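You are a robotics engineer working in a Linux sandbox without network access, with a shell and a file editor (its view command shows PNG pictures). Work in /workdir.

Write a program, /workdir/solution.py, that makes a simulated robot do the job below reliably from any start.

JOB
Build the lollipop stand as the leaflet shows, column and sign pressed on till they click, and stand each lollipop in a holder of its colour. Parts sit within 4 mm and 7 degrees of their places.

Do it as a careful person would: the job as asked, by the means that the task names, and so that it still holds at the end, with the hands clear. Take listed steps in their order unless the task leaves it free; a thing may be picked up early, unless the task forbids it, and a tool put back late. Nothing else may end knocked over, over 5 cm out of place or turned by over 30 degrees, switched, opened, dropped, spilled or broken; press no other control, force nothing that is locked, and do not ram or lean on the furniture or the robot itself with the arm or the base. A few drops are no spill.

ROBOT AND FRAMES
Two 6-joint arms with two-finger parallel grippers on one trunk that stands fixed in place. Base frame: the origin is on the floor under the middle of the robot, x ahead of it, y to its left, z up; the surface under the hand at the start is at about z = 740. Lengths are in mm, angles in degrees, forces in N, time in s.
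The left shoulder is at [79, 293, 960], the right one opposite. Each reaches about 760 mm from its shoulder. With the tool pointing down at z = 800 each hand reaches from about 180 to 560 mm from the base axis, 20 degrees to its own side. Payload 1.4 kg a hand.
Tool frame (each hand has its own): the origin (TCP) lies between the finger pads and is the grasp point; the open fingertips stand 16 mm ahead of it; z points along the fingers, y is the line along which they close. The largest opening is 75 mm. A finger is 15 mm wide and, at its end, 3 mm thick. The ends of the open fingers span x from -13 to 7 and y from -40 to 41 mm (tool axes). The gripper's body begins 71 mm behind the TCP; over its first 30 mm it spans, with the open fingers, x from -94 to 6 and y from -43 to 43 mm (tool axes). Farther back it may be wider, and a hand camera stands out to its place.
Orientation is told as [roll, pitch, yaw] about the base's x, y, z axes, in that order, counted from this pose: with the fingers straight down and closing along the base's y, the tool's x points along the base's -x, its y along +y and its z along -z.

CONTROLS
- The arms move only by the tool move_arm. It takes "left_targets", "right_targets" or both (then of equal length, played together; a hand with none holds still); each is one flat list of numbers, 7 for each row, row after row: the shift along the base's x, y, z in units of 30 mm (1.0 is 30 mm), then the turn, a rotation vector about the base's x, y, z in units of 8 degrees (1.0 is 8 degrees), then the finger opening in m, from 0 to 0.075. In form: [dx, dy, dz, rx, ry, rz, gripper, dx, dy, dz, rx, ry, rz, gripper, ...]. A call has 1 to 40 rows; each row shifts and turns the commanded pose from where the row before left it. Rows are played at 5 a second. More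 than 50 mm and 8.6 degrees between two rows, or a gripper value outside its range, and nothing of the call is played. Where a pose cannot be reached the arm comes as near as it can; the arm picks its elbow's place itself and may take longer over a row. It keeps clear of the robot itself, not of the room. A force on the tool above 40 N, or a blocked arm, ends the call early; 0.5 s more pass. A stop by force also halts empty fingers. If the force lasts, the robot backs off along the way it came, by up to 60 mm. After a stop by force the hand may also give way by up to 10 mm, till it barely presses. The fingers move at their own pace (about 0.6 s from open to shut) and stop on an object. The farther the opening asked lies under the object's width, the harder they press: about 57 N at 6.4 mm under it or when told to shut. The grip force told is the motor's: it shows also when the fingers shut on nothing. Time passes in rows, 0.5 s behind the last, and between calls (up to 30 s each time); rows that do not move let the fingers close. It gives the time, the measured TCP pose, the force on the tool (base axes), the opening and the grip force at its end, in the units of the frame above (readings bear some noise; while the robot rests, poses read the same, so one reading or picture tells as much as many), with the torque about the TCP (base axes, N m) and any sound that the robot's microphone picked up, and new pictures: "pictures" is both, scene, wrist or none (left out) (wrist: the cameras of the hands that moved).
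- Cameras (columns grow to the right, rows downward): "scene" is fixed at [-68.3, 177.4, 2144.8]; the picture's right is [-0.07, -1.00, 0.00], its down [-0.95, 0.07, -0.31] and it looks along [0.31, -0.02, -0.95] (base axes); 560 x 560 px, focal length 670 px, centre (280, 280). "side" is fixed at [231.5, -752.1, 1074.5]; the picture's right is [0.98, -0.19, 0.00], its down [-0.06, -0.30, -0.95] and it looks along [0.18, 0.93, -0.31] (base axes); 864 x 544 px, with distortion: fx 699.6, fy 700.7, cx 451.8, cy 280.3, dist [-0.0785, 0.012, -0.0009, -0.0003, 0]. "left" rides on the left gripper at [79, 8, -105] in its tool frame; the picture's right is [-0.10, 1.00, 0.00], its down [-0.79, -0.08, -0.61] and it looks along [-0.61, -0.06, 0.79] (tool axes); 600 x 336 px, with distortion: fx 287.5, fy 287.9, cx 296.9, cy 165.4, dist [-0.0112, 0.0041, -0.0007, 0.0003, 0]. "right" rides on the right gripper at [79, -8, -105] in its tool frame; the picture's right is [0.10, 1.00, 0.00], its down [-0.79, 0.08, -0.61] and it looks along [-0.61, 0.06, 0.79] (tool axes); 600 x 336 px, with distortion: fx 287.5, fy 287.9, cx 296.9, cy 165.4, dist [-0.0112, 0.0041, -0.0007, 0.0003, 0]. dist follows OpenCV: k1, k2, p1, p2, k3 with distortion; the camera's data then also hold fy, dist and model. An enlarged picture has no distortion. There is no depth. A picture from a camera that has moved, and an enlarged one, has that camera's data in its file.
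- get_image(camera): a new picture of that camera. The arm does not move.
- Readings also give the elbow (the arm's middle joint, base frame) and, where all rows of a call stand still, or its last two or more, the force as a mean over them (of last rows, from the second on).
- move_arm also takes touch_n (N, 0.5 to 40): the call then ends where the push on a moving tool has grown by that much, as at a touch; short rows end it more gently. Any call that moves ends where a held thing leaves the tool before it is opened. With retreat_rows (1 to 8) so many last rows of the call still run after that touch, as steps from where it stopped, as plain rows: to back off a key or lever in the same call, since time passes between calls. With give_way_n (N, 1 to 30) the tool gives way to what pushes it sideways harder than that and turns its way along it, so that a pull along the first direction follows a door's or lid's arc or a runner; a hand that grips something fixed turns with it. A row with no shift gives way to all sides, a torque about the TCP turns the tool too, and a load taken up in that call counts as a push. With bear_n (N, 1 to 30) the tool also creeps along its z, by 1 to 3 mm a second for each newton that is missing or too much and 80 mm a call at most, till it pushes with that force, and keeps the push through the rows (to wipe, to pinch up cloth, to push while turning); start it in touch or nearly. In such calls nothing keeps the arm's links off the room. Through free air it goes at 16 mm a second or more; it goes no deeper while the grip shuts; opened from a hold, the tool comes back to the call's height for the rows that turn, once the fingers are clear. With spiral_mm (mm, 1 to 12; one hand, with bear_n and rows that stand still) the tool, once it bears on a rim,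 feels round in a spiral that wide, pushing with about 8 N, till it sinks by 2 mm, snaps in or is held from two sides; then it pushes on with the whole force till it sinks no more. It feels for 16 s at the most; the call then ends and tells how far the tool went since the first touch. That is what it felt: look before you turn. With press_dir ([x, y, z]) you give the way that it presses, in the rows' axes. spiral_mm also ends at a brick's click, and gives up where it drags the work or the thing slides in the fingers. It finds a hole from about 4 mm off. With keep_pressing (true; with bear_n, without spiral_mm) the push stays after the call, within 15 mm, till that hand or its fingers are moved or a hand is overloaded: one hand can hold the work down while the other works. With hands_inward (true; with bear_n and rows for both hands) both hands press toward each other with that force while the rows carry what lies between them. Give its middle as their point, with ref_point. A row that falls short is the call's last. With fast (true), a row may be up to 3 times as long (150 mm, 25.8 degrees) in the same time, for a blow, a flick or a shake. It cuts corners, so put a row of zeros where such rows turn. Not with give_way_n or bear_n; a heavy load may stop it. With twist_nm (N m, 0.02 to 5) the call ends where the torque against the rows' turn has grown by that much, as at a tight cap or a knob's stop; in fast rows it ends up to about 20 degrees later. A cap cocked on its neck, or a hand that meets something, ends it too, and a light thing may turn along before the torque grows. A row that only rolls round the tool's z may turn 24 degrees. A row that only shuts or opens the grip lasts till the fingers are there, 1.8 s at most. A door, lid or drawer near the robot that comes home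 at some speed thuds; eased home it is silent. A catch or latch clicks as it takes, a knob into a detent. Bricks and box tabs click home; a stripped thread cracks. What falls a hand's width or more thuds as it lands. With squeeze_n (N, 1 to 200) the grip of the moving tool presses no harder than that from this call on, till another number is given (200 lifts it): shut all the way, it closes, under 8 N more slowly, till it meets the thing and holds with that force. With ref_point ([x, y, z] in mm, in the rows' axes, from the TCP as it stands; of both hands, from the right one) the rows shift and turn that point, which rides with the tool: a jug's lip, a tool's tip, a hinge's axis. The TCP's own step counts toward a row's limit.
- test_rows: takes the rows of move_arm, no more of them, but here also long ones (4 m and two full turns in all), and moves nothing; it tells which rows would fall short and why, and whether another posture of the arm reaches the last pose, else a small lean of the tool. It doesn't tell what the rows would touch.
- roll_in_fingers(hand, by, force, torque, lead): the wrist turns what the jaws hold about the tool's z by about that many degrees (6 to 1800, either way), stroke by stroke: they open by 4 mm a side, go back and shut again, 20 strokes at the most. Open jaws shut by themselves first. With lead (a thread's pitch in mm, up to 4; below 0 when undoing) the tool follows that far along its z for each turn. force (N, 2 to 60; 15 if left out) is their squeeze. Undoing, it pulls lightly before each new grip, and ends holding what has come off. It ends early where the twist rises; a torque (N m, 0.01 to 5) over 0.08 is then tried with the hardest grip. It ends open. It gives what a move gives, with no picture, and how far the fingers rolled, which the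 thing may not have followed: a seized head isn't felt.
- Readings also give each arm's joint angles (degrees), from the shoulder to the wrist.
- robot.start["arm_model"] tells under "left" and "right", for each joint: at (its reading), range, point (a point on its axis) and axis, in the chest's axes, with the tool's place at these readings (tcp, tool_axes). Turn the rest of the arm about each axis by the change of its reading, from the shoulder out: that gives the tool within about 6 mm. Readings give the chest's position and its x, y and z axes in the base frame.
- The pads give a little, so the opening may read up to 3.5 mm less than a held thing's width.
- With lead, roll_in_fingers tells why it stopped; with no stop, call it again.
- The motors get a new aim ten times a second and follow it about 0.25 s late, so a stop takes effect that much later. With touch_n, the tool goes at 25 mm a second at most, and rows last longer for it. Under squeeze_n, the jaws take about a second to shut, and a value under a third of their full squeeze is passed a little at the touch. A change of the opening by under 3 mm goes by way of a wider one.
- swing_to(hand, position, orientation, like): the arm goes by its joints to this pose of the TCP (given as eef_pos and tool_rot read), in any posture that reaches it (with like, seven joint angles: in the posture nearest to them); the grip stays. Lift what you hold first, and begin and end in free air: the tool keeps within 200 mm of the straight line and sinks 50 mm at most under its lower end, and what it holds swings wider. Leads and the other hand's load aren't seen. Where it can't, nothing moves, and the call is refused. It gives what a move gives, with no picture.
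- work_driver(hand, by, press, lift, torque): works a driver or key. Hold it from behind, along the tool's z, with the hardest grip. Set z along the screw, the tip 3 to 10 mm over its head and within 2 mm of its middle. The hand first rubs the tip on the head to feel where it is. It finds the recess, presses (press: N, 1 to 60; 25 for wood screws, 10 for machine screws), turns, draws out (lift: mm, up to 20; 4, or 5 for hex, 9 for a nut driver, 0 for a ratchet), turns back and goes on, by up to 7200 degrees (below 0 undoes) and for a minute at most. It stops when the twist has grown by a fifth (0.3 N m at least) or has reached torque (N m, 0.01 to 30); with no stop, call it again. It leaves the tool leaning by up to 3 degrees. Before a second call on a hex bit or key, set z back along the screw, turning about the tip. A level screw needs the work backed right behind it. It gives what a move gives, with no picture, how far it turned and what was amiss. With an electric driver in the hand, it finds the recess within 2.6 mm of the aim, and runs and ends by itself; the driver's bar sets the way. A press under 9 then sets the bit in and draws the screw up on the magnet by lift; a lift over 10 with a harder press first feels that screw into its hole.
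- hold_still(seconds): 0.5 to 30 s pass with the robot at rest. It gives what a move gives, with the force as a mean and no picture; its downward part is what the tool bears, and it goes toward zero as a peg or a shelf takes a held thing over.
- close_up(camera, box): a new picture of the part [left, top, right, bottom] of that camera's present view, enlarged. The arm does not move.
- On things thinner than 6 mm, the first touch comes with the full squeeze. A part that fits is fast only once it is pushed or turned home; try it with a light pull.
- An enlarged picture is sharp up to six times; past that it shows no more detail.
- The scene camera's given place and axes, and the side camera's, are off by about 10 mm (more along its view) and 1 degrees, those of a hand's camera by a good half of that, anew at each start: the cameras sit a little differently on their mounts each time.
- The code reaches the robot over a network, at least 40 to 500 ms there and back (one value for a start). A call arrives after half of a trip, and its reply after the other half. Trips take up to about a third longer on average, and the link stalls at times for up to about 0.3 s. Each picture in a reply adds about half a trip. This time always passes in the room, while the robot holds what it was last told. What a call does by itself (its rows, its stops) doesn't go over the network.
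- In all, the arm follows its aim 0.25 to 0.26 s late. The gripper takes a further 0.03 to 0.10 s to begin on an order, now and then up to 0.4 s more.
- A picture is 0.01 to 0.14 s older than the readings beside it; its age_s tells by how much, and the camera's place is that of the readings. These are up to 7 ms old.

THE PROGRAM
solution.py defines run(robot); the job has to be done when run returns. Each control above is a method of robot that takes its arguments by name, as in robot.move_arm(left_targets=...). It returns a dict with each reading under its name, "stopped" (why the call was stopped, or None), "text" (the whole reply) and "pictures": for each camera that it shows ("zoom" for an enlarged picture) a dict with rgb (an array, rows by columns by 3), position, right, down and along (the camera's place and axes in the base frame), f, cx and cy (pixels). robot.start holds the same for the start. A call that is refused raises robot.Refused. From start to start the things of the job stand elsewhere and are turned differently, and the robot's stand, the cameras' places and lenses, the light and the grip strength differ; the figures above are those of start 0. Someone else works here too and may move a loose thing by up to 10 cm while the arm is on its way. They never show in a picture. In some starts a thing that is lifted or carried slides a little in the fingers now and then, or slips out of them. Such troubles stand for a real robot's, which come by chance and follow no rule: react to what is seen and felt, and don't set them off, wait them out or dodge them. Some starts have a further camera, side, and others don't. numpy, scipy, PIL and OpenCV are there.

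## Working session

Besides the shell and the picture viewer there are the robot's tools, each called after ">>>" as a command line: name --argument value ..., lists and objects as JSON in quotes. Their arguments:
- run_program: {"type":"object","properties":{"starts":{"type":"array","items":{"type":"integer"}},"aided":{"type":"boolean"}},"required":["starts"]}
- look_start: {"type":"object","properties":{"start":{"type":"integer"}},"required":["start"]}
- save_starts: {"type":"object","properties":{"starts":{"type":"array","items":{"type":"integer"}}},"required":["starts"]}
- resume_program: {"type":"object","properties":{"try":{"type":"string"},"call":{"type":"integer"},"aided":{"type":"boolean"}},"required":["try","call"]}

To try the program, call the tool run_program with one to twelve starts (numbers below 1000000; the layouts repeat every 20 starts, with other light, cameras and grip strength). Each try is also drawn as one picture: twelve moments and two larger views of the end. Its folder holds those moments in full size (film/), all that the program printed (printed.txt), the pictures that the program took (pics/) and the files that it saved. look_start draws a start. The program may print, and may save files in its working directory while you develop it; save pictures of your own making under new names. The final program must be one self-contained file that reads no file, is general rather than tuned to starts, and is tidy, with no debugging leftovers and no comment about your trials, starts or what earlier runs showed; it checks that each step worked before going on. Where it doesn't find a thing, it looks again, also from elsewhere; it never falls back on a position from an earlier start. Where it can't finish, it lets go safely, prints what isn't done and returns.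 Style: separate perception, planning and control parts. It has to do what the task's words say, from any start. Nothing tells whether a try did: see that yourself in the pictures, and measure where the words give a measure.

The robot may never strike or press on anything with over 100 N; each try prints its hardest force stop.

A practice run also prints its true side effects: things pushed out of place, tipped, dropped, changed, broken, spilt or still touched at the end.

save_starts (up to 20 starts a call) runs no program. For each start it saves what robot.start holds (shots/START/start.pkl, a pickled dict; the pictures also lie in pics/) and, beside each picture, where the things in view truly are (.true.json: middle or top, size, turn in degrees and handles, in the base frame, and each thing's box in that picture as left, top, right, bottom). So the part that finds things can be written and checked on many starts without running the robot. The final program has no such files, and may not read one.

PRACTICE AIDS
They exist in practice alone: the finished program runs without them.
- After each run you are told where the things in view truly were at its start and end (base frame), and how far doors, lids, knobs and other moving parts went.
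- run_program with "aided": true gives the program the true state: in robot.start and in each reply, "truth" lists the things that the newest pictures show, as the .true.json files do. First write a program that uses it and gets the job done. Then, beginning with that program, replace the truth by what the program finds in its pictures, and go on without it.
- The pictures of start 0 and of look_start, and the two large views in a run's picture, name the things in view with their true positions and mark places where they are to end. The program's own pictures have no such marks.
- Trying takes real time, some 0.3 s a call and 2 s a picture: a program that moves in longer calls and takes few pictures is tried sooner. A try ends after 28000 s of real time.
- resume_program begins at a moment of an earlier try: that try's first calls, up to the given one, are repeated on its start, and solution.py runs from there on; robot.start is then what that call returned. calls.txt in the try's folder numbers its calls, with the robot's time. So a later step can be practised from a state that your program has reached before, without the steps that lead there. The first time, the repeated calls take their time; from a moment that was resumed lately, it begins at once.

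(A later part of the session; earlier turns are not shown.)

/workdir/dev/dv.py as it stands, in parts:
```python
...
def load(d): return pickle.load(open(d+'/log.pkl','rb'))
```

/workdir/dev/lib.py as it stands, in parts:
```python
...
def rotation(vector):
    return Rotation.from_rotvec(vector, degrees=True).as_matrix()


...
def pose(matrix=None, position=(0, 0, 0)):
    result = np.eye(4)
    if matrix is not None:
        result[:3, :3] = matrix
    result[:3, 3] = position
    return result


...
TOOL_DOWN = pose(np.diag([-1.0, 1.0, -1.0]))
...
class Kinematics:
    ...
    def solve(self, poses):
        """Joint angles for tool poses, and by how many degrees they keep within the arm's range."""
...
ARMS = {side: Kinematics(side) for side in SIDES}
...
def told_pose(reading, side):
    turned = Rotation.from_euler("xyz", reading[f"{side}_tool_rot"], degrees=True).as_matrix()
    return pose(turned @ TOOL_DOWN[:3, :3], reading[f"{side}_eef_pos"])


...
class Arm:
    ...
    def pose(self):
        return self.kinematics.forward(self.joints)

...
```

>>> run_program --starts '[60,61,63,65,67,70,72,73,77,79,22,34]' --aided true

```text
start 60: the program ran to its end; ended at 1748 s after 751 calls; force stops 0; side effects: none; picture: runs/019_start60/film.png
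truly, at the start (base frame, mm): large stand tier middle [467.0, 355.0, 752.0], turned -90.0 degrees; small stand tier middle [464.0, -91.0, 752.0], turned 174.0 degrees; cherry lollipop middle [341.0, -138.0, 748.0], turned -92.0 degrees; apple lollipop middle [266.0, 191.0, 748.0], turned -76.0 degrees; cherry lollipop middle [316.0, 525.0, 748.0], turned -82.0 degrees; apple lollipop middle [268.0, 605.0, 748.0], turned -78.0 degrees; cherry lollipop middle [272.0, 70.0, 748.0], turned -118.0 degrees; apple lollipop middle [274.0, 471.0, 748.0], turned -91.0 degrees; cherry lollipop middle [312.0, -197.0, 748.0], turned -91.0 degrees; apple lollipop middle [350.0, -271.0, 748.0], turned -74.0 degrees; grape lollipop middle [304.0, -73.0, 748.0], turned -87.0 degrees; grape lollipop middle [291.0, 338.0, 748.0], turned -56.0 degrees; grape lollipop middle [335.0, -20.0, 748.0], turned -87.0 degrees; grape lollipop middle [263.0, 417.0, 748.0], turned -81.0 degrees; stand column middle [429.0, 482.0, 806.0], turned 46.0 degrees; stand sign middle [588.0, -174.0, 802.0], turned 106.0 degrees
truly, at the end (base frame, mm): large stand tier middle [435.0, 170.0, 768.0], turned -90.0 degrees; small stand tier middle [435.0, 170.0, 882.0], turned -179.0 degrees; cherry lollipop middle [361.0, 167.0, 808.0], turned -22.0 degrees; apple lollipop middle [386.0, 222.0, 808.0], turned -61.0 degrees; cherry lollipop middle [438.0, 242.0, 808.0], turned -100.0 degrees; apple lollipop middle [487.0, 218.0, 808.0], turned -161.0 degrees; cherry lollipop middle [508.0, 166.0, 808.0], turned -111.0 degrees; apple lollipop middle [489.0, 116.0, 808.0], turned -111.0 degrees; cherry lollipop middle [438.0, 95.0, 808.0], turned -102.0 degrees; apple lollipop middle [381.0, 120.0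, 808.0], turned -31.0 degrees; grape lollipop middle [403.0, 197.0, 922.0], turned -102.0 degrees; grape lollipop middle [406.0, 139.0, 922.0], turned -122.0 degrees; grape lollipop middle [461.0, 202.0, 922.0], turned -112.0 degrees; grape lollipop middle [466.0, 140.0, 922.0], turned -121.0 degrees; stand column middle [435.0, 170.0, 846.0], turned 0.0 degrees; stand sign middle [435.0, 170.0, 956.0], turned 180.0 degrees
remaining 0 setbacks [(188, 'the right arm does not get to its pose'), (332, 'the left arm does not get to its pose')] real 2248

start 61: the program ran to its end; ended at 1354 s after 600 calls; force stops 0; side effects: none; picture: runs/019_start61/film.png
truly, at the start (base frame, mm): large stand tier middle [525.0, 375.0, 752.0], turned 28.0 degrees; small stand tier middle [594.0, 146.0, 752.0], turned 9.0 degrees; cherry lollipop middle [319.0, -173.0, 748.0], turned -94.0 degrees; apple lollipop middle [264.0, 147.0, 748.0], turned -131.0 degrees; cherry lollipop middle [337.0, 474.0, 748.0], turned -81.0 degrees; apple lollipop middle [303.0, 548.0, 748.0], turned -123.0 degrees; cherry lollipop middle [257.0, 27.0, 748.0], turned -95.0 degrees; apple lollipop middle [291.0, 420.0, 748.0], turned -87.0 degrees; cherry lollipop middle [289.0, -255.0, 748.0], turned -88.0 degrees; apple lollipop middle [307.0, -353.0, 748.0], turned -58.0 degrees; grape lollipop middle [273.0, -111.0, 748.0], turned -86.0 degrees; grape lollipop middle [270.0, 238.0, 748.0], turned -103.0 degrees; grape lollipop middle [388.0, -40.0, 748.0], turned -104.0 degrees; grape lollipop middle [342.0, 351.0, 748.0], turned -104.0 degrees; stand column middle [432.0, 533.0, 806.0], turned 159.0 degrees; stand sign middle [429.0, -324.0, 802.0], turned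 -76.0 degrees
truly, at the end (base frame, mm): large stand tier middle [435.0, 120.0, 768.0], turned 0.0 degrees; small stand tier middle [435.0, 120.0, 882.0], turned 90.0 degrees; cherry lollipop middle [436.0, 49.0, 808.0], turned -51.0 degrees; apple lollipop middle [387.0, 172.0, 808.0], turned -81.0 degrees; cherry lollipop middle [435.0, 194.0, 808.0], turned -101.0 degrees; apple lollipop middle [488.0, 168.0, 808.0], turned -141.0 degrees; cherry lollipop middle [508.0, 117.0, 808.0], turned -111.0 degrees; apple lollipop middle [487.0, 65.0, 808.0], turned -111.0 degrees; cherry lollipop middle [362.0, 123.0, 808.0], turned -32.0 degrees; apple lollipop middle [384.0, 72.0, 808.0], turned -41.0 degrees; grape lollipop middle [464.0, 151.0, 922.0], turned -91.0 degrees; grape lollipop middle [407.0, 150.0, 922.0], turned -109.0 degrees; grape lollipop middle [407.0, 89.0, 922.0], turned -97.0 degrees; grape lollipop middle [466.0, 94.0, 922.0], turned -120.0 degrees; stand column middle [435.0, 120.0, 846.0], turned 90.0 degrees; stand sign middle [435.0, 120.0, 956.0], turned 0.0 degrees
remaining 0 setbacks [] real 1820

start 63: the program ran to its end; ended at 1529 s after 597 calls; force stops 0; side effects: none; picture: runs/019_start63/film.png
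truly, at the start (base frame, mm): large stand tier middle [553.0, 335.0, 752.0], turned 178.0 degrees; small stand tier middle [577.0, -103.0, 752.0], turned -142.0 degrees; cherry lollipop middle [379.0, -187.0, 748.0], turned -98.0 degrees; apple lollipop middle [341.0, 147.0, 748.0], turned -82.0 degrees; cherry lollipop middle [393.0, 475.0, 748.0], turned -91.0 degrees; apple lollipop middle [408.0, 583.0, 748.0], turned -125.0 degrees; cherry lollipop middle [311.0, 38.0, 748.0], turned -67.0 degrees; apple lollipop middle [364.0, 422.0, 748.0], turned -98.0 degrees; cherry lollipop middle [348.0, -255.0, 748.0], turned -94.0 degrees; apple lollipop middle [407.0, -352.0, 748.0], turned -84.0 degrees; grape lollipop middle [404.0, -112.0, 748.0], turned -89.0 degrees; grape lollipop middle [328.0, 302.0, 748.0], turned -80.0 degrees; grape lollipop middle [420.0, -29.0, 748.0], turned -81.0 degrees; grape lollipop middle [374.0, 373.0, 748.0], turned -89.0 degrees; stand column middle [560.0, 488.0, 806.0], turned 78.0 degrees; stand sign middle [594.0, -329.0, 802.0], turned -152.0 degrees
truly, at the end (base frame, mm): large stand tier middle [485.0, 120.0, 768.0], turned 180.0 degrees; small stand tier middle [485.0, 120.0, 882.0], turned -92.0 degrees; cherry lollipop middle [487.0, 49.0, 808.0], turned -53.0 degrees; apple lollipop middle [536.0, 168.0, 808.0], turned -143.0 degrees; cherry lollipop middle [484.0, 190.0, 808.0], turned -103.0 degrees; apple lollipop middle [540.0, 68.0, 808.0], turned -112.0 degrees; cherry lollipop middle [561.0, 120.0, 808.0], turned -113.0 degrees; apple lollipop middle [437.0, 172.0, 808.0], turned -133.0 degrees; cherry lollipop middle [413.0, 123.0, 808.0], turned -42.0 degrees; apple lollipop middle [434.0, 72.0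, 808.0], turned -52.0 degrees; grape lollipop middle [456.0, 96.0, 922.0], turned -132.0 degrees; grape lollipop middle [514.0, 89.0, 922.0], turned -123.0 degrees; grape lollipop middle [458.0, 146.0, 922.0], turned -113.0 degrees; grape lollipop middle [514.0, 149.0, 923.0], turned -104.0 degrees; stand column middle [485.0, 120.0, 846.0], turned 89.0 degrees; stand sign middle [485.0, 120.0, 956.0], turned -89.0 degrees
remaining 0 setbacks [] real 2023

start 65: the program ran to its end; ended at 1196 s after 621 calls; force stops 0; side effects: none; picture: runs/019_start65/film.png
truly, at the start (base frame, mm): large stand tier middle [536.0, 246.0, 752.0], turned -88.0 degrees; small stand tier middle [518.0, -182.0, 752.0], turned -6.0 degrees; cherry lollipop middle [313.0, -273.0, 748.0], turned -86.0 degrees; apple lollipop middle [356.0, 148.0, 748.0], turned -97.0 degrees; cherry lollipop middle [399.0, 371.0, 748.0], turned -92.0 degrees; apple lollipop middle [367.0, 449.0, 748.0], turned -95.0 degrees; cherry lollipop middle [330.0, 2.0, 748.0], turned -101.0 degrees; apple lollipop middle [349.0, 312.0, 748.0], turned -90.0 degrees; cherry lollipop middle [446.0, -305.0, 748.0], turned -92.0 degrees; apple lollipop middle [346.0, -381.0, 748.0], turned -75.0 degrees; grape lollipop middle [369.0, -208.0, 748.0], turned -94.0 degrees; grape lollipop middle [334.0, 212.0, 748.0], turned -84.0 degrees; grape lollipop middle [356.0, -161.0, 748.0], turned -91.0 degrees; grape lollipop middle [341.0, 265.0, 748.0], turned -91.0 degrees; stand column middle [541.0, 405.0, 806.0], turned -30.0 degrees; stand sign middle [523.0, -452.0, 802.0], turned 114.0 degrees
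truly, at the end (base frame, mm): large stand tier middle [485.0, 20.0, 768.0], turned -91.0 degrees; small stand tier middle [485.0, 20.0, 882.0], turned 0.0 degrees; cherry lollipop middle [483.0, -54.0, 808.0], turned -81.0 degrees; apple lollipop middle [436.0, 71.0, 808.0], turned -131.0 degrees; cherry lollipop middle [559.0, 22.0, 808.0], turned -160.0 degrees; apple lollipop middle [430.0, -30.0, 808.0], turned -121.0 degrees; cherry lollipop middle [486.0, 93.0, 808.0], turned -111.0 degrees; apple lollipop middle [538.0, 67.0, 808.0], turned -151.0 degrees; cherry lollipop middle [413.0, 24.0, 808.0], turned -21.0 degrees; apple lollipop middle [537.0, -30.0, 808.0], turned -41.0 degrees; grape lollipop middle [456.0, -4.0, 922.0], turned -44.0 degrees; grape lollipop middle [459.0, 50.0, 922.0], turned -112.0 degrees; grape lollipop middle [515.0, -5.0, 922.0], turned -60.0 degrees; grape lollipop middle [514.0, 46.0, 922.0], turned -112.0 degrees; stand column middle [485.0, 20.0, 846.0], turned 0.0 degrees; stand sign middle [485.0, 20.0, 956.0], turned -180.0 degrees
remaining 0 setbacks [] real 1706

start 67: the program ran to its end; ended at 1561 s after 691 calls; force stops 0; side effects: none; picture: runs/019_start67/film.png
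truly, at the start (base frame, mm): large stand tier middle [607.0, 304.0, 752.0], turned -112.0 degrees; small stand tier middle [582.0, -157.0, 752.0], turned 68.0 degrees; cherry lollipop middle [375.0, -230.0, 748.0], turned -85.0 degrees; apple lollipop middle [393.0, 90.0, 748.0], turned -85.0 degrees; cherry lollipop middle [390.0, 437.0, 748.0], turned -94.0 degrees; apple lollipop middle [365.0, 499.0, 748.0], turned -78.0 degrees; cherry lollipop middle [376.0, -43.0, 748.0], turned -92.0 degrees; apple lollipop middle [359.0, 378.0, 748.0], turned -94.0 degrees; cherry lollipop middle [428.0, -296.0, 748.0], turned -76.0 degrees; apple lollipop middle [487.0, -401.0, 748.0], turned -114.0 degrees; grape lollipop middle [417.0, -160.0, 748.0], turned -80.0 degrees; grape lollipop middle [428.0, 206.0, 748.0], turned -108.0 degrees; grape lollipop middle [431.0, -105.0, 748.0], turned -95.0 degrees; grape lollipop middle [389.0, 308.0, 748.0], turned -59.0 degrees; stand column middle [583.0, 511.0, 806.0], turned -6.0 degrees; stand sign middle [583.0, -385.0, 802.0], turned -113.0 degrees
truly, at the end (base frame, mm): large stand tier middle [535.0, 70.0, 768.0], turned -90.0 degrees; small stand tier middle [535.0, 70.0, 882.0], turned -1.0 degrees; cherry lollipop middle [461.0, 67.0, 808.0], turned -30.0 degrees; apple lollipop middle [589.0, 119.0, 808.0], turned -139.0 degrees; cherry lollipop middle [537.0, 140.0, 808.0], turned -109.0 degrees; apple lollipop middle [487.0, 20.0, 808.0], turned -49.0 degrees; cherry lollipop middle [608.0, 73.0, 808.0], turned -132.0 degrees; apple lollipop middle [485.0, 121.0, 808.0], turned -128.0 degrees; cherry lollipop middle [532.0, -4.0, 808.0], turned -60.0 degrees; apple lollipop middle [589.0, 20.0, 808.0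], turned -49.0 degrees; grape lollipop middle [504.0, 40.0, 922.0], turned -50.0 degrees; grape lollipop middle [561.0, 99.0, 922.0], turned -110.0 degrees; grape lollipop middle [560.0, 43.0, 922.0], turned -120.0 degrees; grape lollipop middle [509.0, 100.0, 922.0], turned -118.0 degrees; stand column middle [535.0, 70.0, 846.0], turned 0.0 degrees; stand sign middle [535.0, 70.0, 956.0], turned -89.0 degrees
remaining 0 setbacks [(144, 'the red lollipop does not go into its holder')] real 2145

start 70: the program ran to its end; ended at 1566 s after 621 calls; force stops 0; side effects: none; picture: runs/019_start70/film.png
truly, at the start (base frame, mm): large stand tier middle [497.0, 353.0, 752.0], turned -100.0 degrees; small stand tier middle [476.0, -47.0, 752.0], turned -17.0 degrees; cherry lollipop middle [357.0, -184.0, 748.0], turned -84.0 degrees; apple lollipop middle [271.0, 149.0, 748.0], turned -95.0 degrees; cherry lollipop middle [332.0, 487.0, 748.0], turned -87.0 degrees; apple lollipop middle [279.0, 558.0, 748.0], turned -83.0 degrees; cherry lollipop middle [272.0, 7.0, 748.0], turned -78.0 degrees; apple lollipop middle [277.0, 428.0, 748.0], turned -86.0 degrees; cherry lollipop middle [317.0, -251.0, 748.0], turned -97.0 degrees; apple lollipop middle [384.0, -340.0, 748.0], turned -64.0 degrees; grape lollipop middle [322.0, -111.0, 748.0], turned -85.0 degrees; grape lollipop middle [270.0, 251.0, 748.0], turned -82.0 degrees; grape lollipop middle [343.0, -53.0, 748.0], turned -98.0 degrees; grape lollipop middle [306.0, 375.0, 748.0], turned -100.0 degrees; stand column middle [600.0, 519.0, 806.0], turned 101.0 degrees; stand sign middle [525.0, -285.0, 802.0], turned -167.0 degrees
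truly, at the end (base frame, mm): large stand tier middle [435.0, 120.0, 768.0], turned -90.0 degrees; small stand tier middle [435.0, 120.0, 882.0], turned -1.0 degrees; cherry lollipop middle [364.0, 123.0, 808.0], turned -30.0 degrees; apple lollipop middle [382.0, 68.0, 808.0], turned 80.0 degrees; cherry lollipop middle [511.0, 118.0, 808.0], turned -120.0 degrees; apple lollipop middle [489.0, 169.0, 808.0], turned -80.0 degrees; cherry lollipop middle [439.0, 194.0, 808.0], turned -90.0 degrees; apple lollipop middle [489.0, 65.0, 808.0], turned -102.0 degrees; cherry lollipop middle [438.0, 48.0, 808.0], turned -59.0 degrees; apple lollipop middle [381.0, 172.0, 808.0], turned -60.0 degrees; grape lollipop middle [466.0, 90.0, 922.0], turned -70.0 degrees; grape lollipop middle [407.0, 93.0, 922.0], turned -110.0 degrees; grape lollipop middle [410.0, 147.0, 922.0], turned -119.0 degrees; grape lollipop middle [467.0, 147.0, 922.0], turned -100.0 degrees; stand column middle [435.0, 120.0, 846.0], turned 89.0 degrees; stand sign middle [435.0, 120.0, 956.0], turned -91.0 degrees
remaining 0 setbacks [(312, "a pose is out of the right arm's reach")] real 2059

start 72: the program ran to its end; ended at 1464 s after 679 calls; force stops 0; side effects: none; picture: runs/019_start72/film.png
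truly, at the start (base frame, mm): large stand tier middle [426.0, 271.0, 752.0], turned 3.0 degrees; small stand tier middle [445.0, -111.0, 752.0], turned 88.0 degrees; cherry lollipop middle [237.0, -232.0, 748.0], turned -89.0 degrees; apple lollipop middle [260.0, 207.0, 748.0], turned -91.0 degrees; cherry lollipop middle [267.0, 426.0, 748.0], turned -80.0 degrees; apple lollipop middle [273.0, 539.0, 748.0], turned -126.0 degrees; cherry lollipop middle [274.0, -37.0, 748.0], turned -89.0 degrees; apple lollipop middle [244.0, 373.0, 748.0], turned -86.0 degrees; cherry lollipop middle [217.0, -290.0, 748.0], turned -74.0 degrees; apple lollipop middle [359.0, -392.0, 748.0], turned -63.0 degrees; grape lollipop middle [267.0, -187.0, 748.0], turned -91.0 degrees; grape lollipop middle [246.0, 257.0, 748.0], turned -93.0 degrees; grape lollipop middle [265.0, -135.0, 748.0], turned -84.0 degrees; grape lollipop middle [213.0, 324.0, 748.0], turned -89.0 degrees; stand column middle [462.0, 494.0, 806.0], turned 57.0 degrees; stand sign middle [394.0, -256.0, 802.0], turned 88.0 degrees
truly, at the end (base frame, mm): large stand tier middle [385.0, 70.0, 768.0], turned 0.0 degrees; small stand tier middle [385.0, 70.0, 882.0], turned 179.0 degrees; cherry lollipop middle [387.0, -1.0, 808.0], turned -59.0 degrees; apple lollipop middle [332.0, 17.0, 808.0], turned -49.0 degrees; cherry lollipop middle [455.0, 69.0, 808.0], turned -109.0 degrees; apple lollipop middle [335.0, 124.0, 808.0], turned -68.0 degrees; cherry lollipop middle [383.0, 145.0, 808.0], turned -109.0 degrees; apple lollipop middle [439.0, 120.0, 808.0], turned -138.0 degrees; cherry lollipop middle [311.0, 73.0, 808.0], turned -18.0 degrees; apple lollipop middle [434.0, 18.0, 808.0], turned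 -38.0 degrees; grape lollipop middle [358.0, 39.0, 922.0], turned -127.0 degrees; grape lollipop middle [359.0, 102.0, 922.0], turned -109.0 degrees; grape lollipop middle [410.0, 40.0, 922.0], turned -58.0 degrees; grape lollipop middle [410.0, 99.0, 922.0], turned -110.0 degrees; stand column middle [385.0, 70.0, 846.0], turned -1.0 degrees; stand sign middle [385.0, 70.0, 956.0], turned 89.0 degrees
remaining 0 setbacks [] real 2070

start 73: the program ran to its end; ended at 1571 s after 634 calls; force stops 0; side effects: none; picture: runs/019_start73/film.png
truly, at the start (base frame, mm): large stand tier middle [605.0, 388.0, 752.0], turned 74.0 degrees; small stand tier middle [555.0, -105.0, 752.0], turned 95.0 degrees; cherry lollipop middle [356.0, -172.0, 748.0], turned -87.0 degrees; apple lollipop middle [424.0, 242.0, 748.0], turned -78.0 degrees; cherry lollipop middle [391.0, 482.0, 748.0], turned -90.0 degrees; apple lollipop middle [468.0, 574.0, 748.0], turned -108.0 degrees; cherry lollipop middle [358.0, 44.0, 748.0], turned -70.0 degrees; apple lollipop middle [353.0, 427.0, 748.0], turned -98.0 degrees; cherry lollipop middle [446.0, -224.0, 748.0], turned -89.0 degrees; apple lollipop middle [535.0, -340.0, 748.0], turned -93.0 degrees; grape lollipop middle [435.0, -116.0, 748.0], turned -90.0 degrees; grape lollipop middle [417.0, 308.0, 748.0], turned -89.0 degrees; grape lollipop middle [394.0, -37.0, 748.0], turned -95.0 degrees; grape lollipop middle [407.0, 376.0, 748.0], turned -88.0 degrees; stand column middle [762.0, 427.0, 806.0], turned 180.0 degrees; stand sign middle [651.0, 35.0, 802.0], turned 0.0 degrees
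truly, at the end (base frame, mm): large stand tier middle [535.0, 120.0, 768.0], turned 90.0 degrees; small stand tier middle [535.0, 120.0, 882.0], turned -180.0 degrees; cherry lollipop middle [537.0, 49.0, 808.0], turned -19.0 degrees; apple lollipop middle [589.0, 169.0, 808.0], turned -140.0 degrees; cherry lollipop middle [537.0, 190.0, 808.0], turned -109.0 degrees; apple lollipop middle [480.0, 172.0, 808.0], turned -80.0 degrees; cherry lollipop middle [610.0, 117.0, 808.0], turned -108.0 degrees; apple lollipop middle [484.0, 66.0, 808.0], turned -119.0 degrees; cherry lollipop middle [462.0, 121.0, 808.0], turned -39.0 degrees; apple lollipop middle [583.0, 69.0, 808.0], turned -48.0 degrees; grape lollipop middle [507.0, 88.0, 922.0], turned -39.0 degrees; grape lollipop middle [507.0, 147.0, 923.0], turned -128.0 degrees; grape lollipop middle [561.0, 91.0, 922.0], turned -118.0 degrees; grape lollipop middle [566.0, 148.0, 922.0], turned -108.0 degrees; stand column middle [535.0, 120.0, 846.0], turned 180.0 degrees; stand sign middle [535.0, 120.0, 956.0], turned 0.0 degrees
remaining 0 setbacks [] real 2001

start 77: the program ran to its end; ended at 1226 s after 612 calls; force stops 0; side effects: none; picture: runs/019_start77/film.png
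truly, at the start (base frame, mm): large stand tier middle [522.0, 272.0, 752.0], turned 13.0 degrees; small stand tier middle [462.0, -233.0, 752.0], turned 30.0 degrees; cherry lollipop middle [301.0, -285.0, 748.0], turned -81.0 degrees; apple lollipop middle [290.0, 81.0, 748.0], turned -74.0 degrees; cherry lollipop middle [290.0, 386.0, 748.0], turned -90.0 degrees; apple lollipop middle [277.0, 465.0, 748.0], turned -79.0 degrees; cherry lollipop middle [374.0, -92.0, 748.0], turned -95.0 degrees; apple lollipop middle [318.0, 340.0, 748.0], turned -90.0 degrees; cherry lollipop middle [346.0, -354.0, 748.0], turned -95.0 degrees; apple lollipop middle [434.0, -453.0, 748.0], turned -107.0 degrees; grape lollipop middle [289.0, -219.0, 748.0], turned -102.0 degrees; grape lollipop middle [320.0, 195.0, 748.0], turned -105.0 degrees; grape lollipop middle [257.0, -149.0, 748.0], turned -82.0 degrees; grape lollipop middle [339.0, 278.0, 748.0], turned -72.0 degrees; stand column middle [392.0, 499.0, 806.0], turned -115.0 degrees; stand sign middle [252.0, -29.0, 802.0], turned -40.0 degrees
truly, at the end (base frame, mm): large stand tier middle [435.0, 20.0, 768.0], turned -1.0 degrees; small stand tier middle [435.0, 20.0, 882.0], turned -3.0 degrees; cherry lollipop middle [432.0, -53.0, 808.0], turned -72.0 degrees; apple lollipop middle [488.0, -31.0, 808.0], turned -32.0 degrees; cherry lollipop middle [439.0, 92.0, 808.0], turned -113.0 degrees; apple lollipop middle [487.0, 70.0, 808.0], turned -142.0 degrees; cherry lollipop middle [507.0, 22.0, 808.0], turned -21.0 degrees; apple lollipop middle [384.0, 69.0, 808.0], turned -132.0 degrees; cherry lollipop middle [365.0, 22.0, 808.0], turned -32.0 degrees; apple lollipop middle [383.0, -34.0, 808.0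], turned -51.0 degrees; grape lollipop middle [464.0, -7.0, 922.0], turned -63.0 degrees; grape lollipop middle [464.0, 43.0, 922.0], turned -96.0 degrees; grape lollipop middle [407.0, -3.0, 922.0], turned -50.0 degrees; grape lollipop middle [409.0, 48.0, 923.0], turned -112.0 degrees; stand column middle [435.0, 20.0, 846.0], turned 179.0 degrees; stand sign middle [435.0, 20.0, 956.0], turned -1.0 degrees
remaining 0 setbacks [] real 1749

start 79: the program ran to its end; ended at 1281 s after 582 calls; force stops 0; side effects: none; picture: runs/019_start79/film.png
truly, at the start (base frame, mm): large stand tier middle [444.0, 253.0, 752.0], turned -80.0 degrees; small stand tier middle [461.0, -148.0, 752.0], turned 33.0 degrees; cherry lollipop middle [285.0, -274.0, 748.0], turned -98.0 degrees; apple lollipop middle [272.0, 158.0, 748.0], turned -90.0 degrees; cherry lollipop middle [335.0, 381.0, 748.0], turned -89.0 degrees; apple lollipop middle [346.0, 485.0, 748.0], turned -122.0 degrees; cherry lollipop middle [212.0, -18.0, 748.0], turned -108.0 degrees; apple lollipop middle [255.0, 325.0, 748.0], turned -95.0 degrees; cherry lollipop middle [256.0, -336.0, 748.0], turned -79.0 degrees; grape lollipop middle [223.0, -208.0, 748.0], turned -82.0 degrees; grape lollipop middle [246.0, 209.0, 748.0], turned -92.0 degrees; grape lollipop middle [290.0, -108.0, 748.0], turned -70.0 degrees; grape lollipop middle [269.0, 270.0, 748.0], turned -93.0 degrees; stand column middle [225.0, 525.0, 806.0], turned 143.0 degrees; stand sign middle [410.0, -294.0, 802.0], turned -55.0 degrees; weighted stand foot middle [385.0, 20.0, 769.0], turned -90.0 degrees
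truly, at the end (base frame, mm): large stand tier middle [385.0, 20.0, 768.0], turned -90.0 degrees; small stand tier middle [385.0, 20.0, 882.0], turned 0.0 degrees; cherry lollipop middle [313.0, 23.0, 808.0], turned -20.0 degrees; apple lollipop middle [333.0, -30.0, 808.0], turned -120.0 degrees; cherry lollipop middle [384.0, 90.0, 808.0], turned -102.0 degrees; apple lollipop middle [438.0, 68.0, 808.0], turned -142.0 degrees; cherry lollipop middle [455.0, 17.0, 808.0], turned -112.0 degrees; apple lollipop middle [332.0, 70.0, 808.0], turned -71.0 degrees; cherry lollipop middle [387.0, -53.0, 808.0], turned -70.0 degrees; apple lollipop middle [436.0, -33.0, 808.0], turned -30.0 degrees; grape lollipop middle [410.0, -11.0, 922.0], turned -60.0 degrees; grape lollipop middle [359.0, 50.0, 922.0], turned -122.0 degrees; grape lollipop middle [357.0, -12.0, 922.0], turned -132.0 degrees; grape lollipop middle [415.0, 51.0, 922.0], turned -112.0 degrees; stand column middle [385.0, 20.0, 846.0], turned 90.0 degrees; stand sign middle [385.0, 20.0, 956.0], turned 0.0 degrees
remaining 0 setbacks [] real 1799

start 22: the program ran to its end; ended at 1376 s after 584 calls; force stops 0; side effects: none; picture: runs/019_start22/film.png
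truly, at the start (base frame, mm): large stand tier middle [517.0, 324.0, 752.0], turned -89.0 degrees; small stand tier middle [682.0, -147.0, 752.0], turned 74.0 degrees; cherry lollipop middle [401.0, -192.0, 748.0], turned -89.0 degrees; apple lollipop middle [337.0, 178.0, 748.0], turned -122.0 degrees; cherry lollipop middle [345.0, 489.0, 748.0], turned -87.0 degrees; apple lollipop middle [474.0, 445.0, 748.0], turned -82.0 degrees; cherry lollipop middle [484.0, -91.0, 748.0], turned -111.0 degrees; apple lollipop middle [355.0, 419.0, 748.0], turned -91.0 degrees; cherry lollipop middle [303.0, -247.0, 748.0], turned -88.0 degrees; apple lollipop middle [478.0, -316.0, 748.0], turned -95.0 degrees; grape lollipop middle [370.0, -123.0, 748.0], turned -119.0 degrees; grape lollipop middle [315.0, 283.0, 748.0], turned -49.0 degrees; grape lollipop middle [365.0, -32.0, 748.0], turned -125.0 degrees; grape lollipop middle [366.0, 363.0, 748.0], turned -81.0 degrees; stand column middle [526.0, 528.0, 806.0], turned 146.0 degrees; stand sign middle [544.0, -195.0, 802.0], turned 112.0 degrees
truly, at the end (base frame, mm): large stand tier middle [485.0, 120.0, 768.0], turned -90.0 degrees; small stand tier middle [485.0, 120.0, 882.0], turned -180.0 degrees; cherry lollipop middle [486.0, 50.0, 808.0], turned -61.0 degrees; apple lollipop middle [536.0, 173.0, 808.0], turned -72.0 degrees; cherry lollipop middle [561.0, 118.0, 808.0], turned -124.0 degrees; apple lollipop middle [431.0, 171.0, 808.0], turned -72.0 degrees; cherry lollipop middle [489.0, 192.0, 808.0], turned -91.0 degrees; apple lollipop middle [539.0, 68.0, 808.0], turned -162.0 degrees; cherry lollipop middle [409.0, 118.0, 808.0], turned -31.0 degrees; apple lollipop middle [433.0, 68.0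, 808.0], turned -51.0 degrees; grape lollipop middle [454.0, 148.0, 922.0], turned -103.0 degrees; grape lollipop middle [516.0, 147.0, 922.0], turned -112.0 degrees; grape lollipop middle [457.0, 95.0, 922.0], turned -120.0 degrees; grape lollipop middle [514.0, 89.0, 922.0], turned -140.0 degrees; stand column middle [485.0, 120.0, 846.0], turned 89.0 degrees; stand sign middle [485.0, 120.0, 956.0], turned 179.0 degrees
remaining 0 setbacks [] real 1848

start 34: the program ran to its end; ended at 1478 s after 672 calls; force stops 0; side effects: none; picture: runs/019_start34/film.png
truly, at the start (base frame, mm): large stand tier middle [531.0, 287.0, 752.0], turned -88.0 degrees; small stand tier middle [584.0, -90.0, 752.0], turned 17.0 degrees; cherry lollipop middle [387.0, -223.0, 748.0], turned -80.0 degrees; apple lollipop middle [316.0, 170.0, 748.0], turned -122.0 degrees; cherry lollipop middle [339.0, 430.0, 748.0], turned -104.0 degrees; apple lollipop middle [378.0, 527.0, 748.0], turned -119.0 degrees; cherry lollipop middle [430.0, -45.0, 748.0], turned -82.0 degrees; apple lollipop middle [350.0, 365.0, 748.0], turned -95.0 degrees; cherry lollipop middle [304.0, -307.0, 748.0], turned -93.0 degrees; apple lollipop middle [425.0, -378.0, 748.0], turned -125.0 degrees; grape lollipop middle [348.0, -163.0, 748.0], turned -86.0 degrees; grape lollipop middle [380.0, 261.0, 748.0], turned -89.0 degrees; grape lollipop middle [310.0, -10.0, 748.0], turned -66.0 degrees; grape lollipop middle [369.0, 307.0, 748.0], turned -90.0 degrees; stand column middle [446.0, 450.0, 806.0], turned 85.0 degrees; stand sign middle [466.0, -147.0, 802.0], turned -21.0 degrees
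truly, at the end (base frame, mm): large stand tier middle [485.0, 70.0, 768.0], turned -91.0 degrees; small stand tier middle [485.0, 70.0, 882.0], turned 88.0 degrees; cherry lollipop middle [559.0, 72.0, 808.0], turned -21.0 degrees; apple lollipop middle [435.0, 120.0, 808.0], turned -130.0 degrees; cherry lollipop middle [489.0, 141.0, 808.0], turned -100.0 degrees; apple lollipop middle [435.0, 21.0, 808.0], turned -120.0 degrees; cherry lollipop middle [412.0, 74.0, 808.0], turned -20.0 degrees; apple lollipop middle [538.0, 118.0, 808.0], turned -150.0 degrees; cherry lollipop middle [487.0, -2.0, 808.0], turned -70.0 degrees; apple lollipop middle [539.0, 18.0, 808.0], turned -40.0 degrees; grape lollipop middle [453.0, 43.0, 922.0], turned -58.0 degrees; grape lollipop middle [457.0, 96.0, 922.0], turned -120.0 degrees; grape lollipop middle [509.0, 40.0, 922.0], turned -120.0 degrees; grape lollipop middle [517.0, 97.0, 922.0], turned -120.0 degrees; stand column middle [485.0, 70.0, 846.0], turned 89.0 degrees; stand sign middle [485.0, 70.0, 956.0], turned -1.0 degrees
remaining 0 setbacks [(123, 'the left arm does not get to its pose')] real 2019
```

View /workdir/runs/019_start60/film.png

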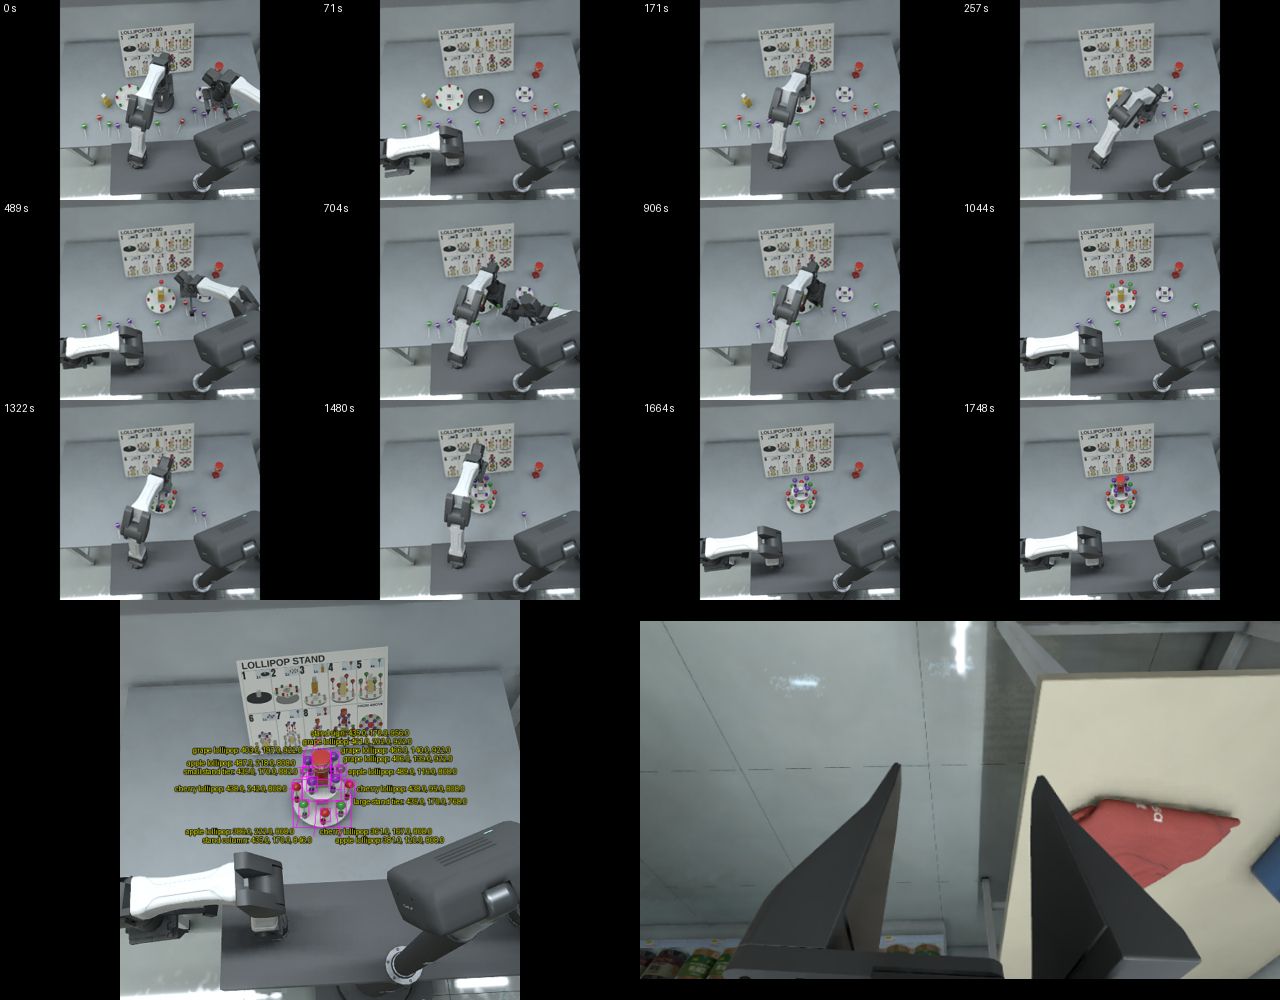

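```bash
cd /workdir; cat dev/pr.sh; dev/pr.sh 019_start60 168 200 150 | head -30; echo; dev/pr.sh 019_start60 315 335 150 | head -24; echo; dev/pr.sh 019_start34 105 126 150 | head -24
```

```text
#!/bin/bash
# pr.sh run from to : trace lines
f=/workdir/runs/$1/trace.txt; [ -f $f ] || f=/workdir/runs/$1/printed.txt
grep -vE "^[0-9]+ (observe|review|band)" $f | awk -v a=$2 -v b=$3 '$1+0>=a && $1+0<=b' | sed -E 's/np.float64\(([0-9]+\.[0-9])[0-9]*\)/\1/g; s/ +/ /g; s/([0-9]\.[0-9][0-9])[0-9]+/\1/g' | cut -c1-${4:-150}
170 measure red 0.91 82 [ 0.14 1.76 -0.08]
172 measure red 0.84 97 [-0.14 -0.09 -0.13]
175 settle 1 0.84 [-0.02 0.4 -0.44 -0.02 -0.03 0.33]
176 closed 24.8 [-5.66 0.74 6.91 1. ]
180 push 24.98 10.55
181 push 14.43 -0.45
183 ball [-1.75 -0.82 4.35] stick 23.53 -0.13 0.48 0.90
183 swung 25.0 -1.47
186 ball [-2.1 -0.79 4.51] stick 23.28 0.13 0.45 1.12
186 stand large tier 0.96 270
188 ball [-2.66 -0.68 5.69] stick 24.03 0.25 0.45 1.33
188 stand large tier 0.98 293
188 settle 0 3.99 [-0.23 1.45 -2.23 1.11 0.24 -0.15]
188 SETBACK the right arm does not get to its pose
200 ==== next red [414. 34. 753.55] ('large tier', 6) {'left': 0.2, 'right': 0.8}

320 settle 9 1.46 [-0.2 -0.01 1.85 -0.76 0.27 0.08]
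321 dip [ 0.52 -0.3 1.04]
322 down [ 0.55 -0.05 6.34]
324 ball [1.43 0.51 4.39] stick 13.63 -1.0 0.33 0.93
324 stand large tier 0.94 58
332 settle 8 4.38 [-0.22 -0.4 2.4 -1.2 0.04 0.22]
332 SETBACK the left arm does not get to its pose

107 settle 2 1.32 [-0.11 -0.36 0.03 -0.47 -0.01 0.13]
108 closed 24.7 [-4.21 0.9 7.93 1. ]
113 push 15.0 8.86
114 push 6.14 0.31
116 ball [-1.21 -0.34 5.45] stick 17.31 1.0 0.44 1.04
116 swung 20.0 -2.69
119 ball [-1.84 -0.6 6.18] stick 17.06 0.75 0.44 0.71
119 stand large tier 1.0 61
121 ball [-1.83 -0.8 6.17] stick 17.31 0.38 0.43 0.95
121 stand large tier 0.99 77
123 settle 2 9.98 [ 0.22 -0.76 2.43 -1.27 -0.33 0.11]
123 SETBACK the left arm does not get to its pose
```

```bash
cd /workdir; cat > dev/x/j1.py <<'EOF'
import sys; sys.path.insert(0,'/workdir/dev')
from dv import *
D=load('runs/'+sys.argv[1]);a,b=map(int,sys.argv[2:4]);side=sys.argv[4]
cmd=told_pose(D['start'],side)
for n,(name,kw,r) in enumerate(D['log'],1):
    if name=='move_arm' and side+'_targets' in kw:
        for row in np.reshape(kw[side+'_targets'],(-1,7)):
            cmd=pose(rotation(row[3:6]*8)@cmd[:3,:3],cmd[:3,3]+row[:3]*30)
        if r.get('stopped'): cmd=told_pose(r,side)
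        if a<=n<=b:
            q=np.array(r[side+'_joint angles']);c=ARMS[side].solve(cmd)[0];m=ARMS[side].solve(told_pose(r,side))[0]
            extra=[l for l in r['text'].split('\n') if not any(l.startswith(p) for p in ('left_','right_','clock','chest','truth'))]
            print(n,len(kw[side+'_targets'])//7,m.round(1),'lead',(c-m).round(1),r[side+'_wrist_force'],' '.join(extra)[:140])
    if name=='swing_to' and kw['hand']==side:
        cmd=pose(Rotation.from_euler('xyz',kw['orientation'],degrees=True).as_matrix()@TOOL_DOWN[:3,:3],kw['position'])
        if a<=n<=b: print(n,'swing')
EOF
python dev/x/j1.py 019_start60 183 192 right; echo; python dev/x/j1.py 019_start60 305 334 left; echo; python dev/x/j1.py 019_start34 116 126 left
```

```text
185 19 [ 47.3  55.7 -43.4  55.9  -7.4  20.9] lead [ 0.1  1.  -1.2 -0.  -0.3  0.1] [-7.4, -8.2, -1.0] right joints allow a turn about the tool's z of: [90.0, -140.0]
187 2 [ 47.   55.8 -42.3  55.3  -6.7  20.6] lead [-0.2  1.1 -1.6  0.7  0.2 -0.1] [-7.6, -7.2, -1.7] right joints allow a turn about the tool's z of: [100.0, -140.0]
189 2 [ 47.   55.7 -41.4  55.3  -6.8  20.6] lead [-0.2  0.5 -2.1  1.3  0.2 -0.1] [-2.5, -2.9, -1.1] right joints allow a turn about the tool's z of: [100.0, -140.0]
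190 5 [ 47.5  50.6 -39.   59.1  -6.8  20.9] lead [ 0.3 -0.7 -1.3  0.7 -0.5  0.4] [1.2, -0.1, -2.1] right joints allow a turn about the tool's z of: [90.0, -140.0]
191 7 [ 53.4  30.2   3.7  42.8 -20.5  56.2] lead [ 0.1 -0.8  0.1 -0.3 -0.2  0.4] [3.7, 5.0, -0.9] right joints allow a turn about the tool's z of: [60.0, -180.0]
192 21 [ 45.   48.6  -4.1  27.4 -18.   48.3] lead [ 0.   1.4  0.3  0.6  0.3 -0.4] [0.1, -0.4, 3.5] right joints allow a turn about the tool's z of: [70.0, -170.0]

305 1 [-23.3  44.2 -22.7  55.   -0.6  -0.5] lead [-0.1 -0.1  1.8 -0.8  0.1  0.2] [1.5, -1.3, 1.2] left joints allow a turn about the tool's z of: [120.0, -120.0]
306 1 [-23.   44.2 -22.7  55.   -0.8  -0.4] lead [-0.2 -0.5  1.8 -1.1  0.2 -0.1] [-3.9, 0.0, -0.1] left joints allow a turn about the tool's z of: [120.0, -120.0]
307 1 [-23.1  44.2 -22.7  54.9  -0.7  -0.5] lead [-0.2 -0.7  1.5 -1.2  0.2 -0.2] [-5.1, 2.5, -0.8] left joints allow a turn about the tool's z of: [120.0, -120.0]
308 5 [-23.1  43.5 -20.2  51.7  -0.5  -0.8] lead [-0.3 -1.2  2.7 -2.1  0.2 -0. ] [7.9, -4.2, 1.5] left joints allow a turn about the tool's z of: [120.0, -120.0]
309 2 [-23.1  43.4 -20.4  53.2  -1.   -0.5] lead [-0.3 -1.7  1.  -0.4 -0.   0.2] [1.8, -0.9, -1.9] left joints allow a turn about the tool's z of: [120.0, -120.0]
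311 1 [-22.8  42.5 -19.7  52.4  -0.6  -0.4] lead [-0.1 -1.7  2.1 -1.3  0.5  0.2] [3.5, -1.9, -0.8] left joints allow a turn about the tool's z of: [120.0, -120.0]
312 1 [-22.8  42.2 -19.1  52.9  -0.4  -0.4] lead [-0.3 -1.5  1.6 -0.4  0.3  0.2] [-0.2, 0.2, -0.6] left joints allow a turn about the tool's z of: [120.0, -120.0]
313 1 [-23.1  42.  -20.   53.   -0.5  -0.4] lead [-0.3 -1.4  0.9 -0.9 -0.1  0. ] [0.4, 0.6, -2.6] left joints allow a turn about the tool's z of: [120.0, -120.0]
314 1 [-22.9  42.2 -20.3  53.   -0.6  -0.5] lead [-0.5  0.1  1.5 -1.1 -0.  -0.1] [0.2, -0.4, 0.4] left joints allow a turn about the tool's z of: [120.0, -120.0]
315 1 [-23.1  42.9 -20.   52.7  -0.5  -0.5] lead [-0.3 -0.   1.5 -0.8 -0.   0. ] [-4.6, 1.7, 0.3] left joints allow a turn about the tool's z of: [120.0, -120.0]
316 1 [-23.   43.1 -21.2  53.9  -0.5  -0.6] lead [-0.2 -0.9  1.5 -1.  -0.1  0.1] [-1.2, 0.9, 0.0] left joints allow a turn about the tool's z of: [120.0, -120.0]
317 1 [-22.9  43.1 -21.1  53.9  -0.6  -0.5] lead [-0.4 -0.1  1.6 -1.   0.   0.2] [3.1, -2.3, 1.4] left joints allow a turn about the tool's z of: [120.0, -120.0]
318 1 [-23.   43.6 -21.2  54.2  -0.5  -0.3] lead [-0.4 -0.4  1.9 -1.4  0.   0. ] [-8.1, 4.1, -0.9] left joints allow a turn about the tool's z of: [120.0, -120.0]
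319 1 [-23.1  43.6 -22.6  54.1  -0.7  -0.5] lead [-0.3 -0.8  1.5 -1.3  0.2 -0.1] [-10.0, 4.7, -2.1] left joints allow a turn about the tool's z of: [120.0, -120.0]
320 1 [-22.8  43.9 -22.4  55.1  -0.6  -0.5] lead [-0.2 -0.   1.8 -0.8  0.3  0.1] [3.7, -1.4, 1.7] left joints allow a turn about the tool's z of: [120.0, -120.0]
321 6 [-23.   42.7 -17.7  50.3  -0.7  -0.5] lead [-0.3 -1.4  1.9 -1.5  0.6  0.2] [5.2, -2.1, -0.1] left joints allow a turn about the tool's z of: [120.0, -120.0]
322 3 [-22.9  42.8 -16.8  49.1  -0.7  -0.4] lead [-0.4 -1.   2.2 -2.1  0.6  0. ] [3.0, -1.2, -0.2] left joints allow a turn about the tool's z of: [120.0, -120.0]
323 4 [-23.   42.7 -20.1  52.7  -0.6  -0.6] lead [-0.3 -2.   1.4 -0.8  0.5 -0.2] [-0.3, 0.2, -2.2] left joints allow a turn about the tool's z of: [120.0, -120.0]
325 1 [-23.1  42.3 -20.4  54.   -0.7  -0.6] lead [-0.3 -1.6  1.9 -0.9  0.1 -0.3] [2.0, -1.4, -1.0] left joints allow a turn about the tool's z of: [120.0, -120.0]
326 1 [-23.1  42.5 -20.   53.6  -0.8  -0.6] lead [-0.4  0.1  1.8 -1.2  0.1 -0.3] [-1.4, 1.5, 1.1] left joints allow a turn about the tool's z of: [120.0, -120.0]
327 1 [-23.1  43.  -20.1  53.1  -0.9  -0.6] lead [-0.5  0.   1.9 -1.1  0.3 -0.4] [-0.3, 0.6, 1.9] left joints allow a turn about the tool's z of: [120.0, -120.0]
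328 1 [-23.1  43.2 -21.6  54.3  -0.6  -1. ] lead [-0.5 -0.9  1.7 -1.2  0.2 -0. ] [-9.2, 3.9, -2.2] left joints allow a turn about the tool's z of: [120.0, -120.0]
329 1 [-23.3  43.5 -21.6  54.1  -0.7  -0.8] lead [-0.5 -0.1  1.9 -1.1  0.2  0.2] [0.1, 0.4, 1.8] left joints allow a turn about the tool's z of: [120.0, -120.0]
330 1 [-23.3  43.6 -21.3  55.   -0.6  -0.8] lead [-0.3 -0.7  1.8 -0.9  0.2  0.3] [-6.6, 3.2, -0.3] left joints allow a turn about the tool's z of: [120.0, -120.0]
331 1 [-23.2  43.8 -23.3  55.1  -0.6  -0.7] lead [-0.3 -1.   2.1 -1.5  0.1  0.2] [-7.4, 3.4, -2.2] left joints allow a turn about the tool's z of: [120.0, -120.0]
332 1 [-23.3  44.6 -23.   56.1  -0.6  -0.8] lead [-0.2 -0.4  2.4 -1.2  0.   0.2] [-7.4, 4.3, -1.0] left joints allow a turn about the tool's z of: [120.0, -120.0]
333 2 [-23.1  44.5 -26.1  58.5  -0.8  -0.7] lead [-0.4 -0.8  1.7 -0.9  0.3  0.1] [2.3, -1.2, 0.6] left joints allow a turn about the tool's z of: [120.0, -120.0]
334 28 [ 4.2 10.7 31.9 21.6 -1.1  2.5] lead [ 0.2 -0.1  1.5 -1.2  0.2  0.3] [0.9, -0.8, 1.9] left joints allow a turn about the tool's z of: [120.0, -120.0]

118 28 [-25.4  57.9 -48.3  57.8   1.1  -5.9] lead [-0.1  0.5  0.5 -0.1  0.2 -0.3] [-12.2, 6.5, -1.7] left joints allow a turn about the tool's z of: [120.0, -110.0]
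120 2 [-25.1  57.9 -47.3  57.4   0.5  -5.8] lead [ 0.2 -0.9  1.  -0.3 -0.4  0.1] [4.3, -2.6, 0.3] left joints allow a turn about the tool's z of: [120.0, -110.0]
122 1 [-25.   58.  -47.   58.    0.4  -5.9] lead [ 0.3 -0.7  0.8  0.  -0.4  0.2] [7.1, -3.9, 0.6] left joints allow a turn about the tool's z of: [120.0, -110.0]
123 1 [-24.8  58.1 -49.6  58.8   0.4  -5.8] lead [ 0.2 -0.8  2.4 -1.3 -0.3  0.1] [-9.0, 4.3, -1.3] left joints allow a turn about the tool's z of: [120.0, -110.0]
124 30 [-46.5  -2.9  46.3  20.3   5.  -14.7] lead [-0.   0.3  0.8 -0.7  0.1 -0.6] [0.3, 0.8, 1.4] left joints allow a turn about the tool's z of: [140.0, -100.0]
125 20 [-42.1  25.8  39.6  -4.    2.6 -11.3] lead [-0.3  1.1  0.8  0.3  0.2 -0.1] [0.3, -2.0, 4.3] left joints allow a turn about the tool's z of: [130.0, -110.0]
126 1 [-42.2  26.1  39.6  -4.    2.7 -11.4] lead [-0.1  0.8  0.8  0.3  0.   0. ] [0.2, -1.2, 1.3] left joints allow a turn about the tool's z of: [130.0, -110.0]
```

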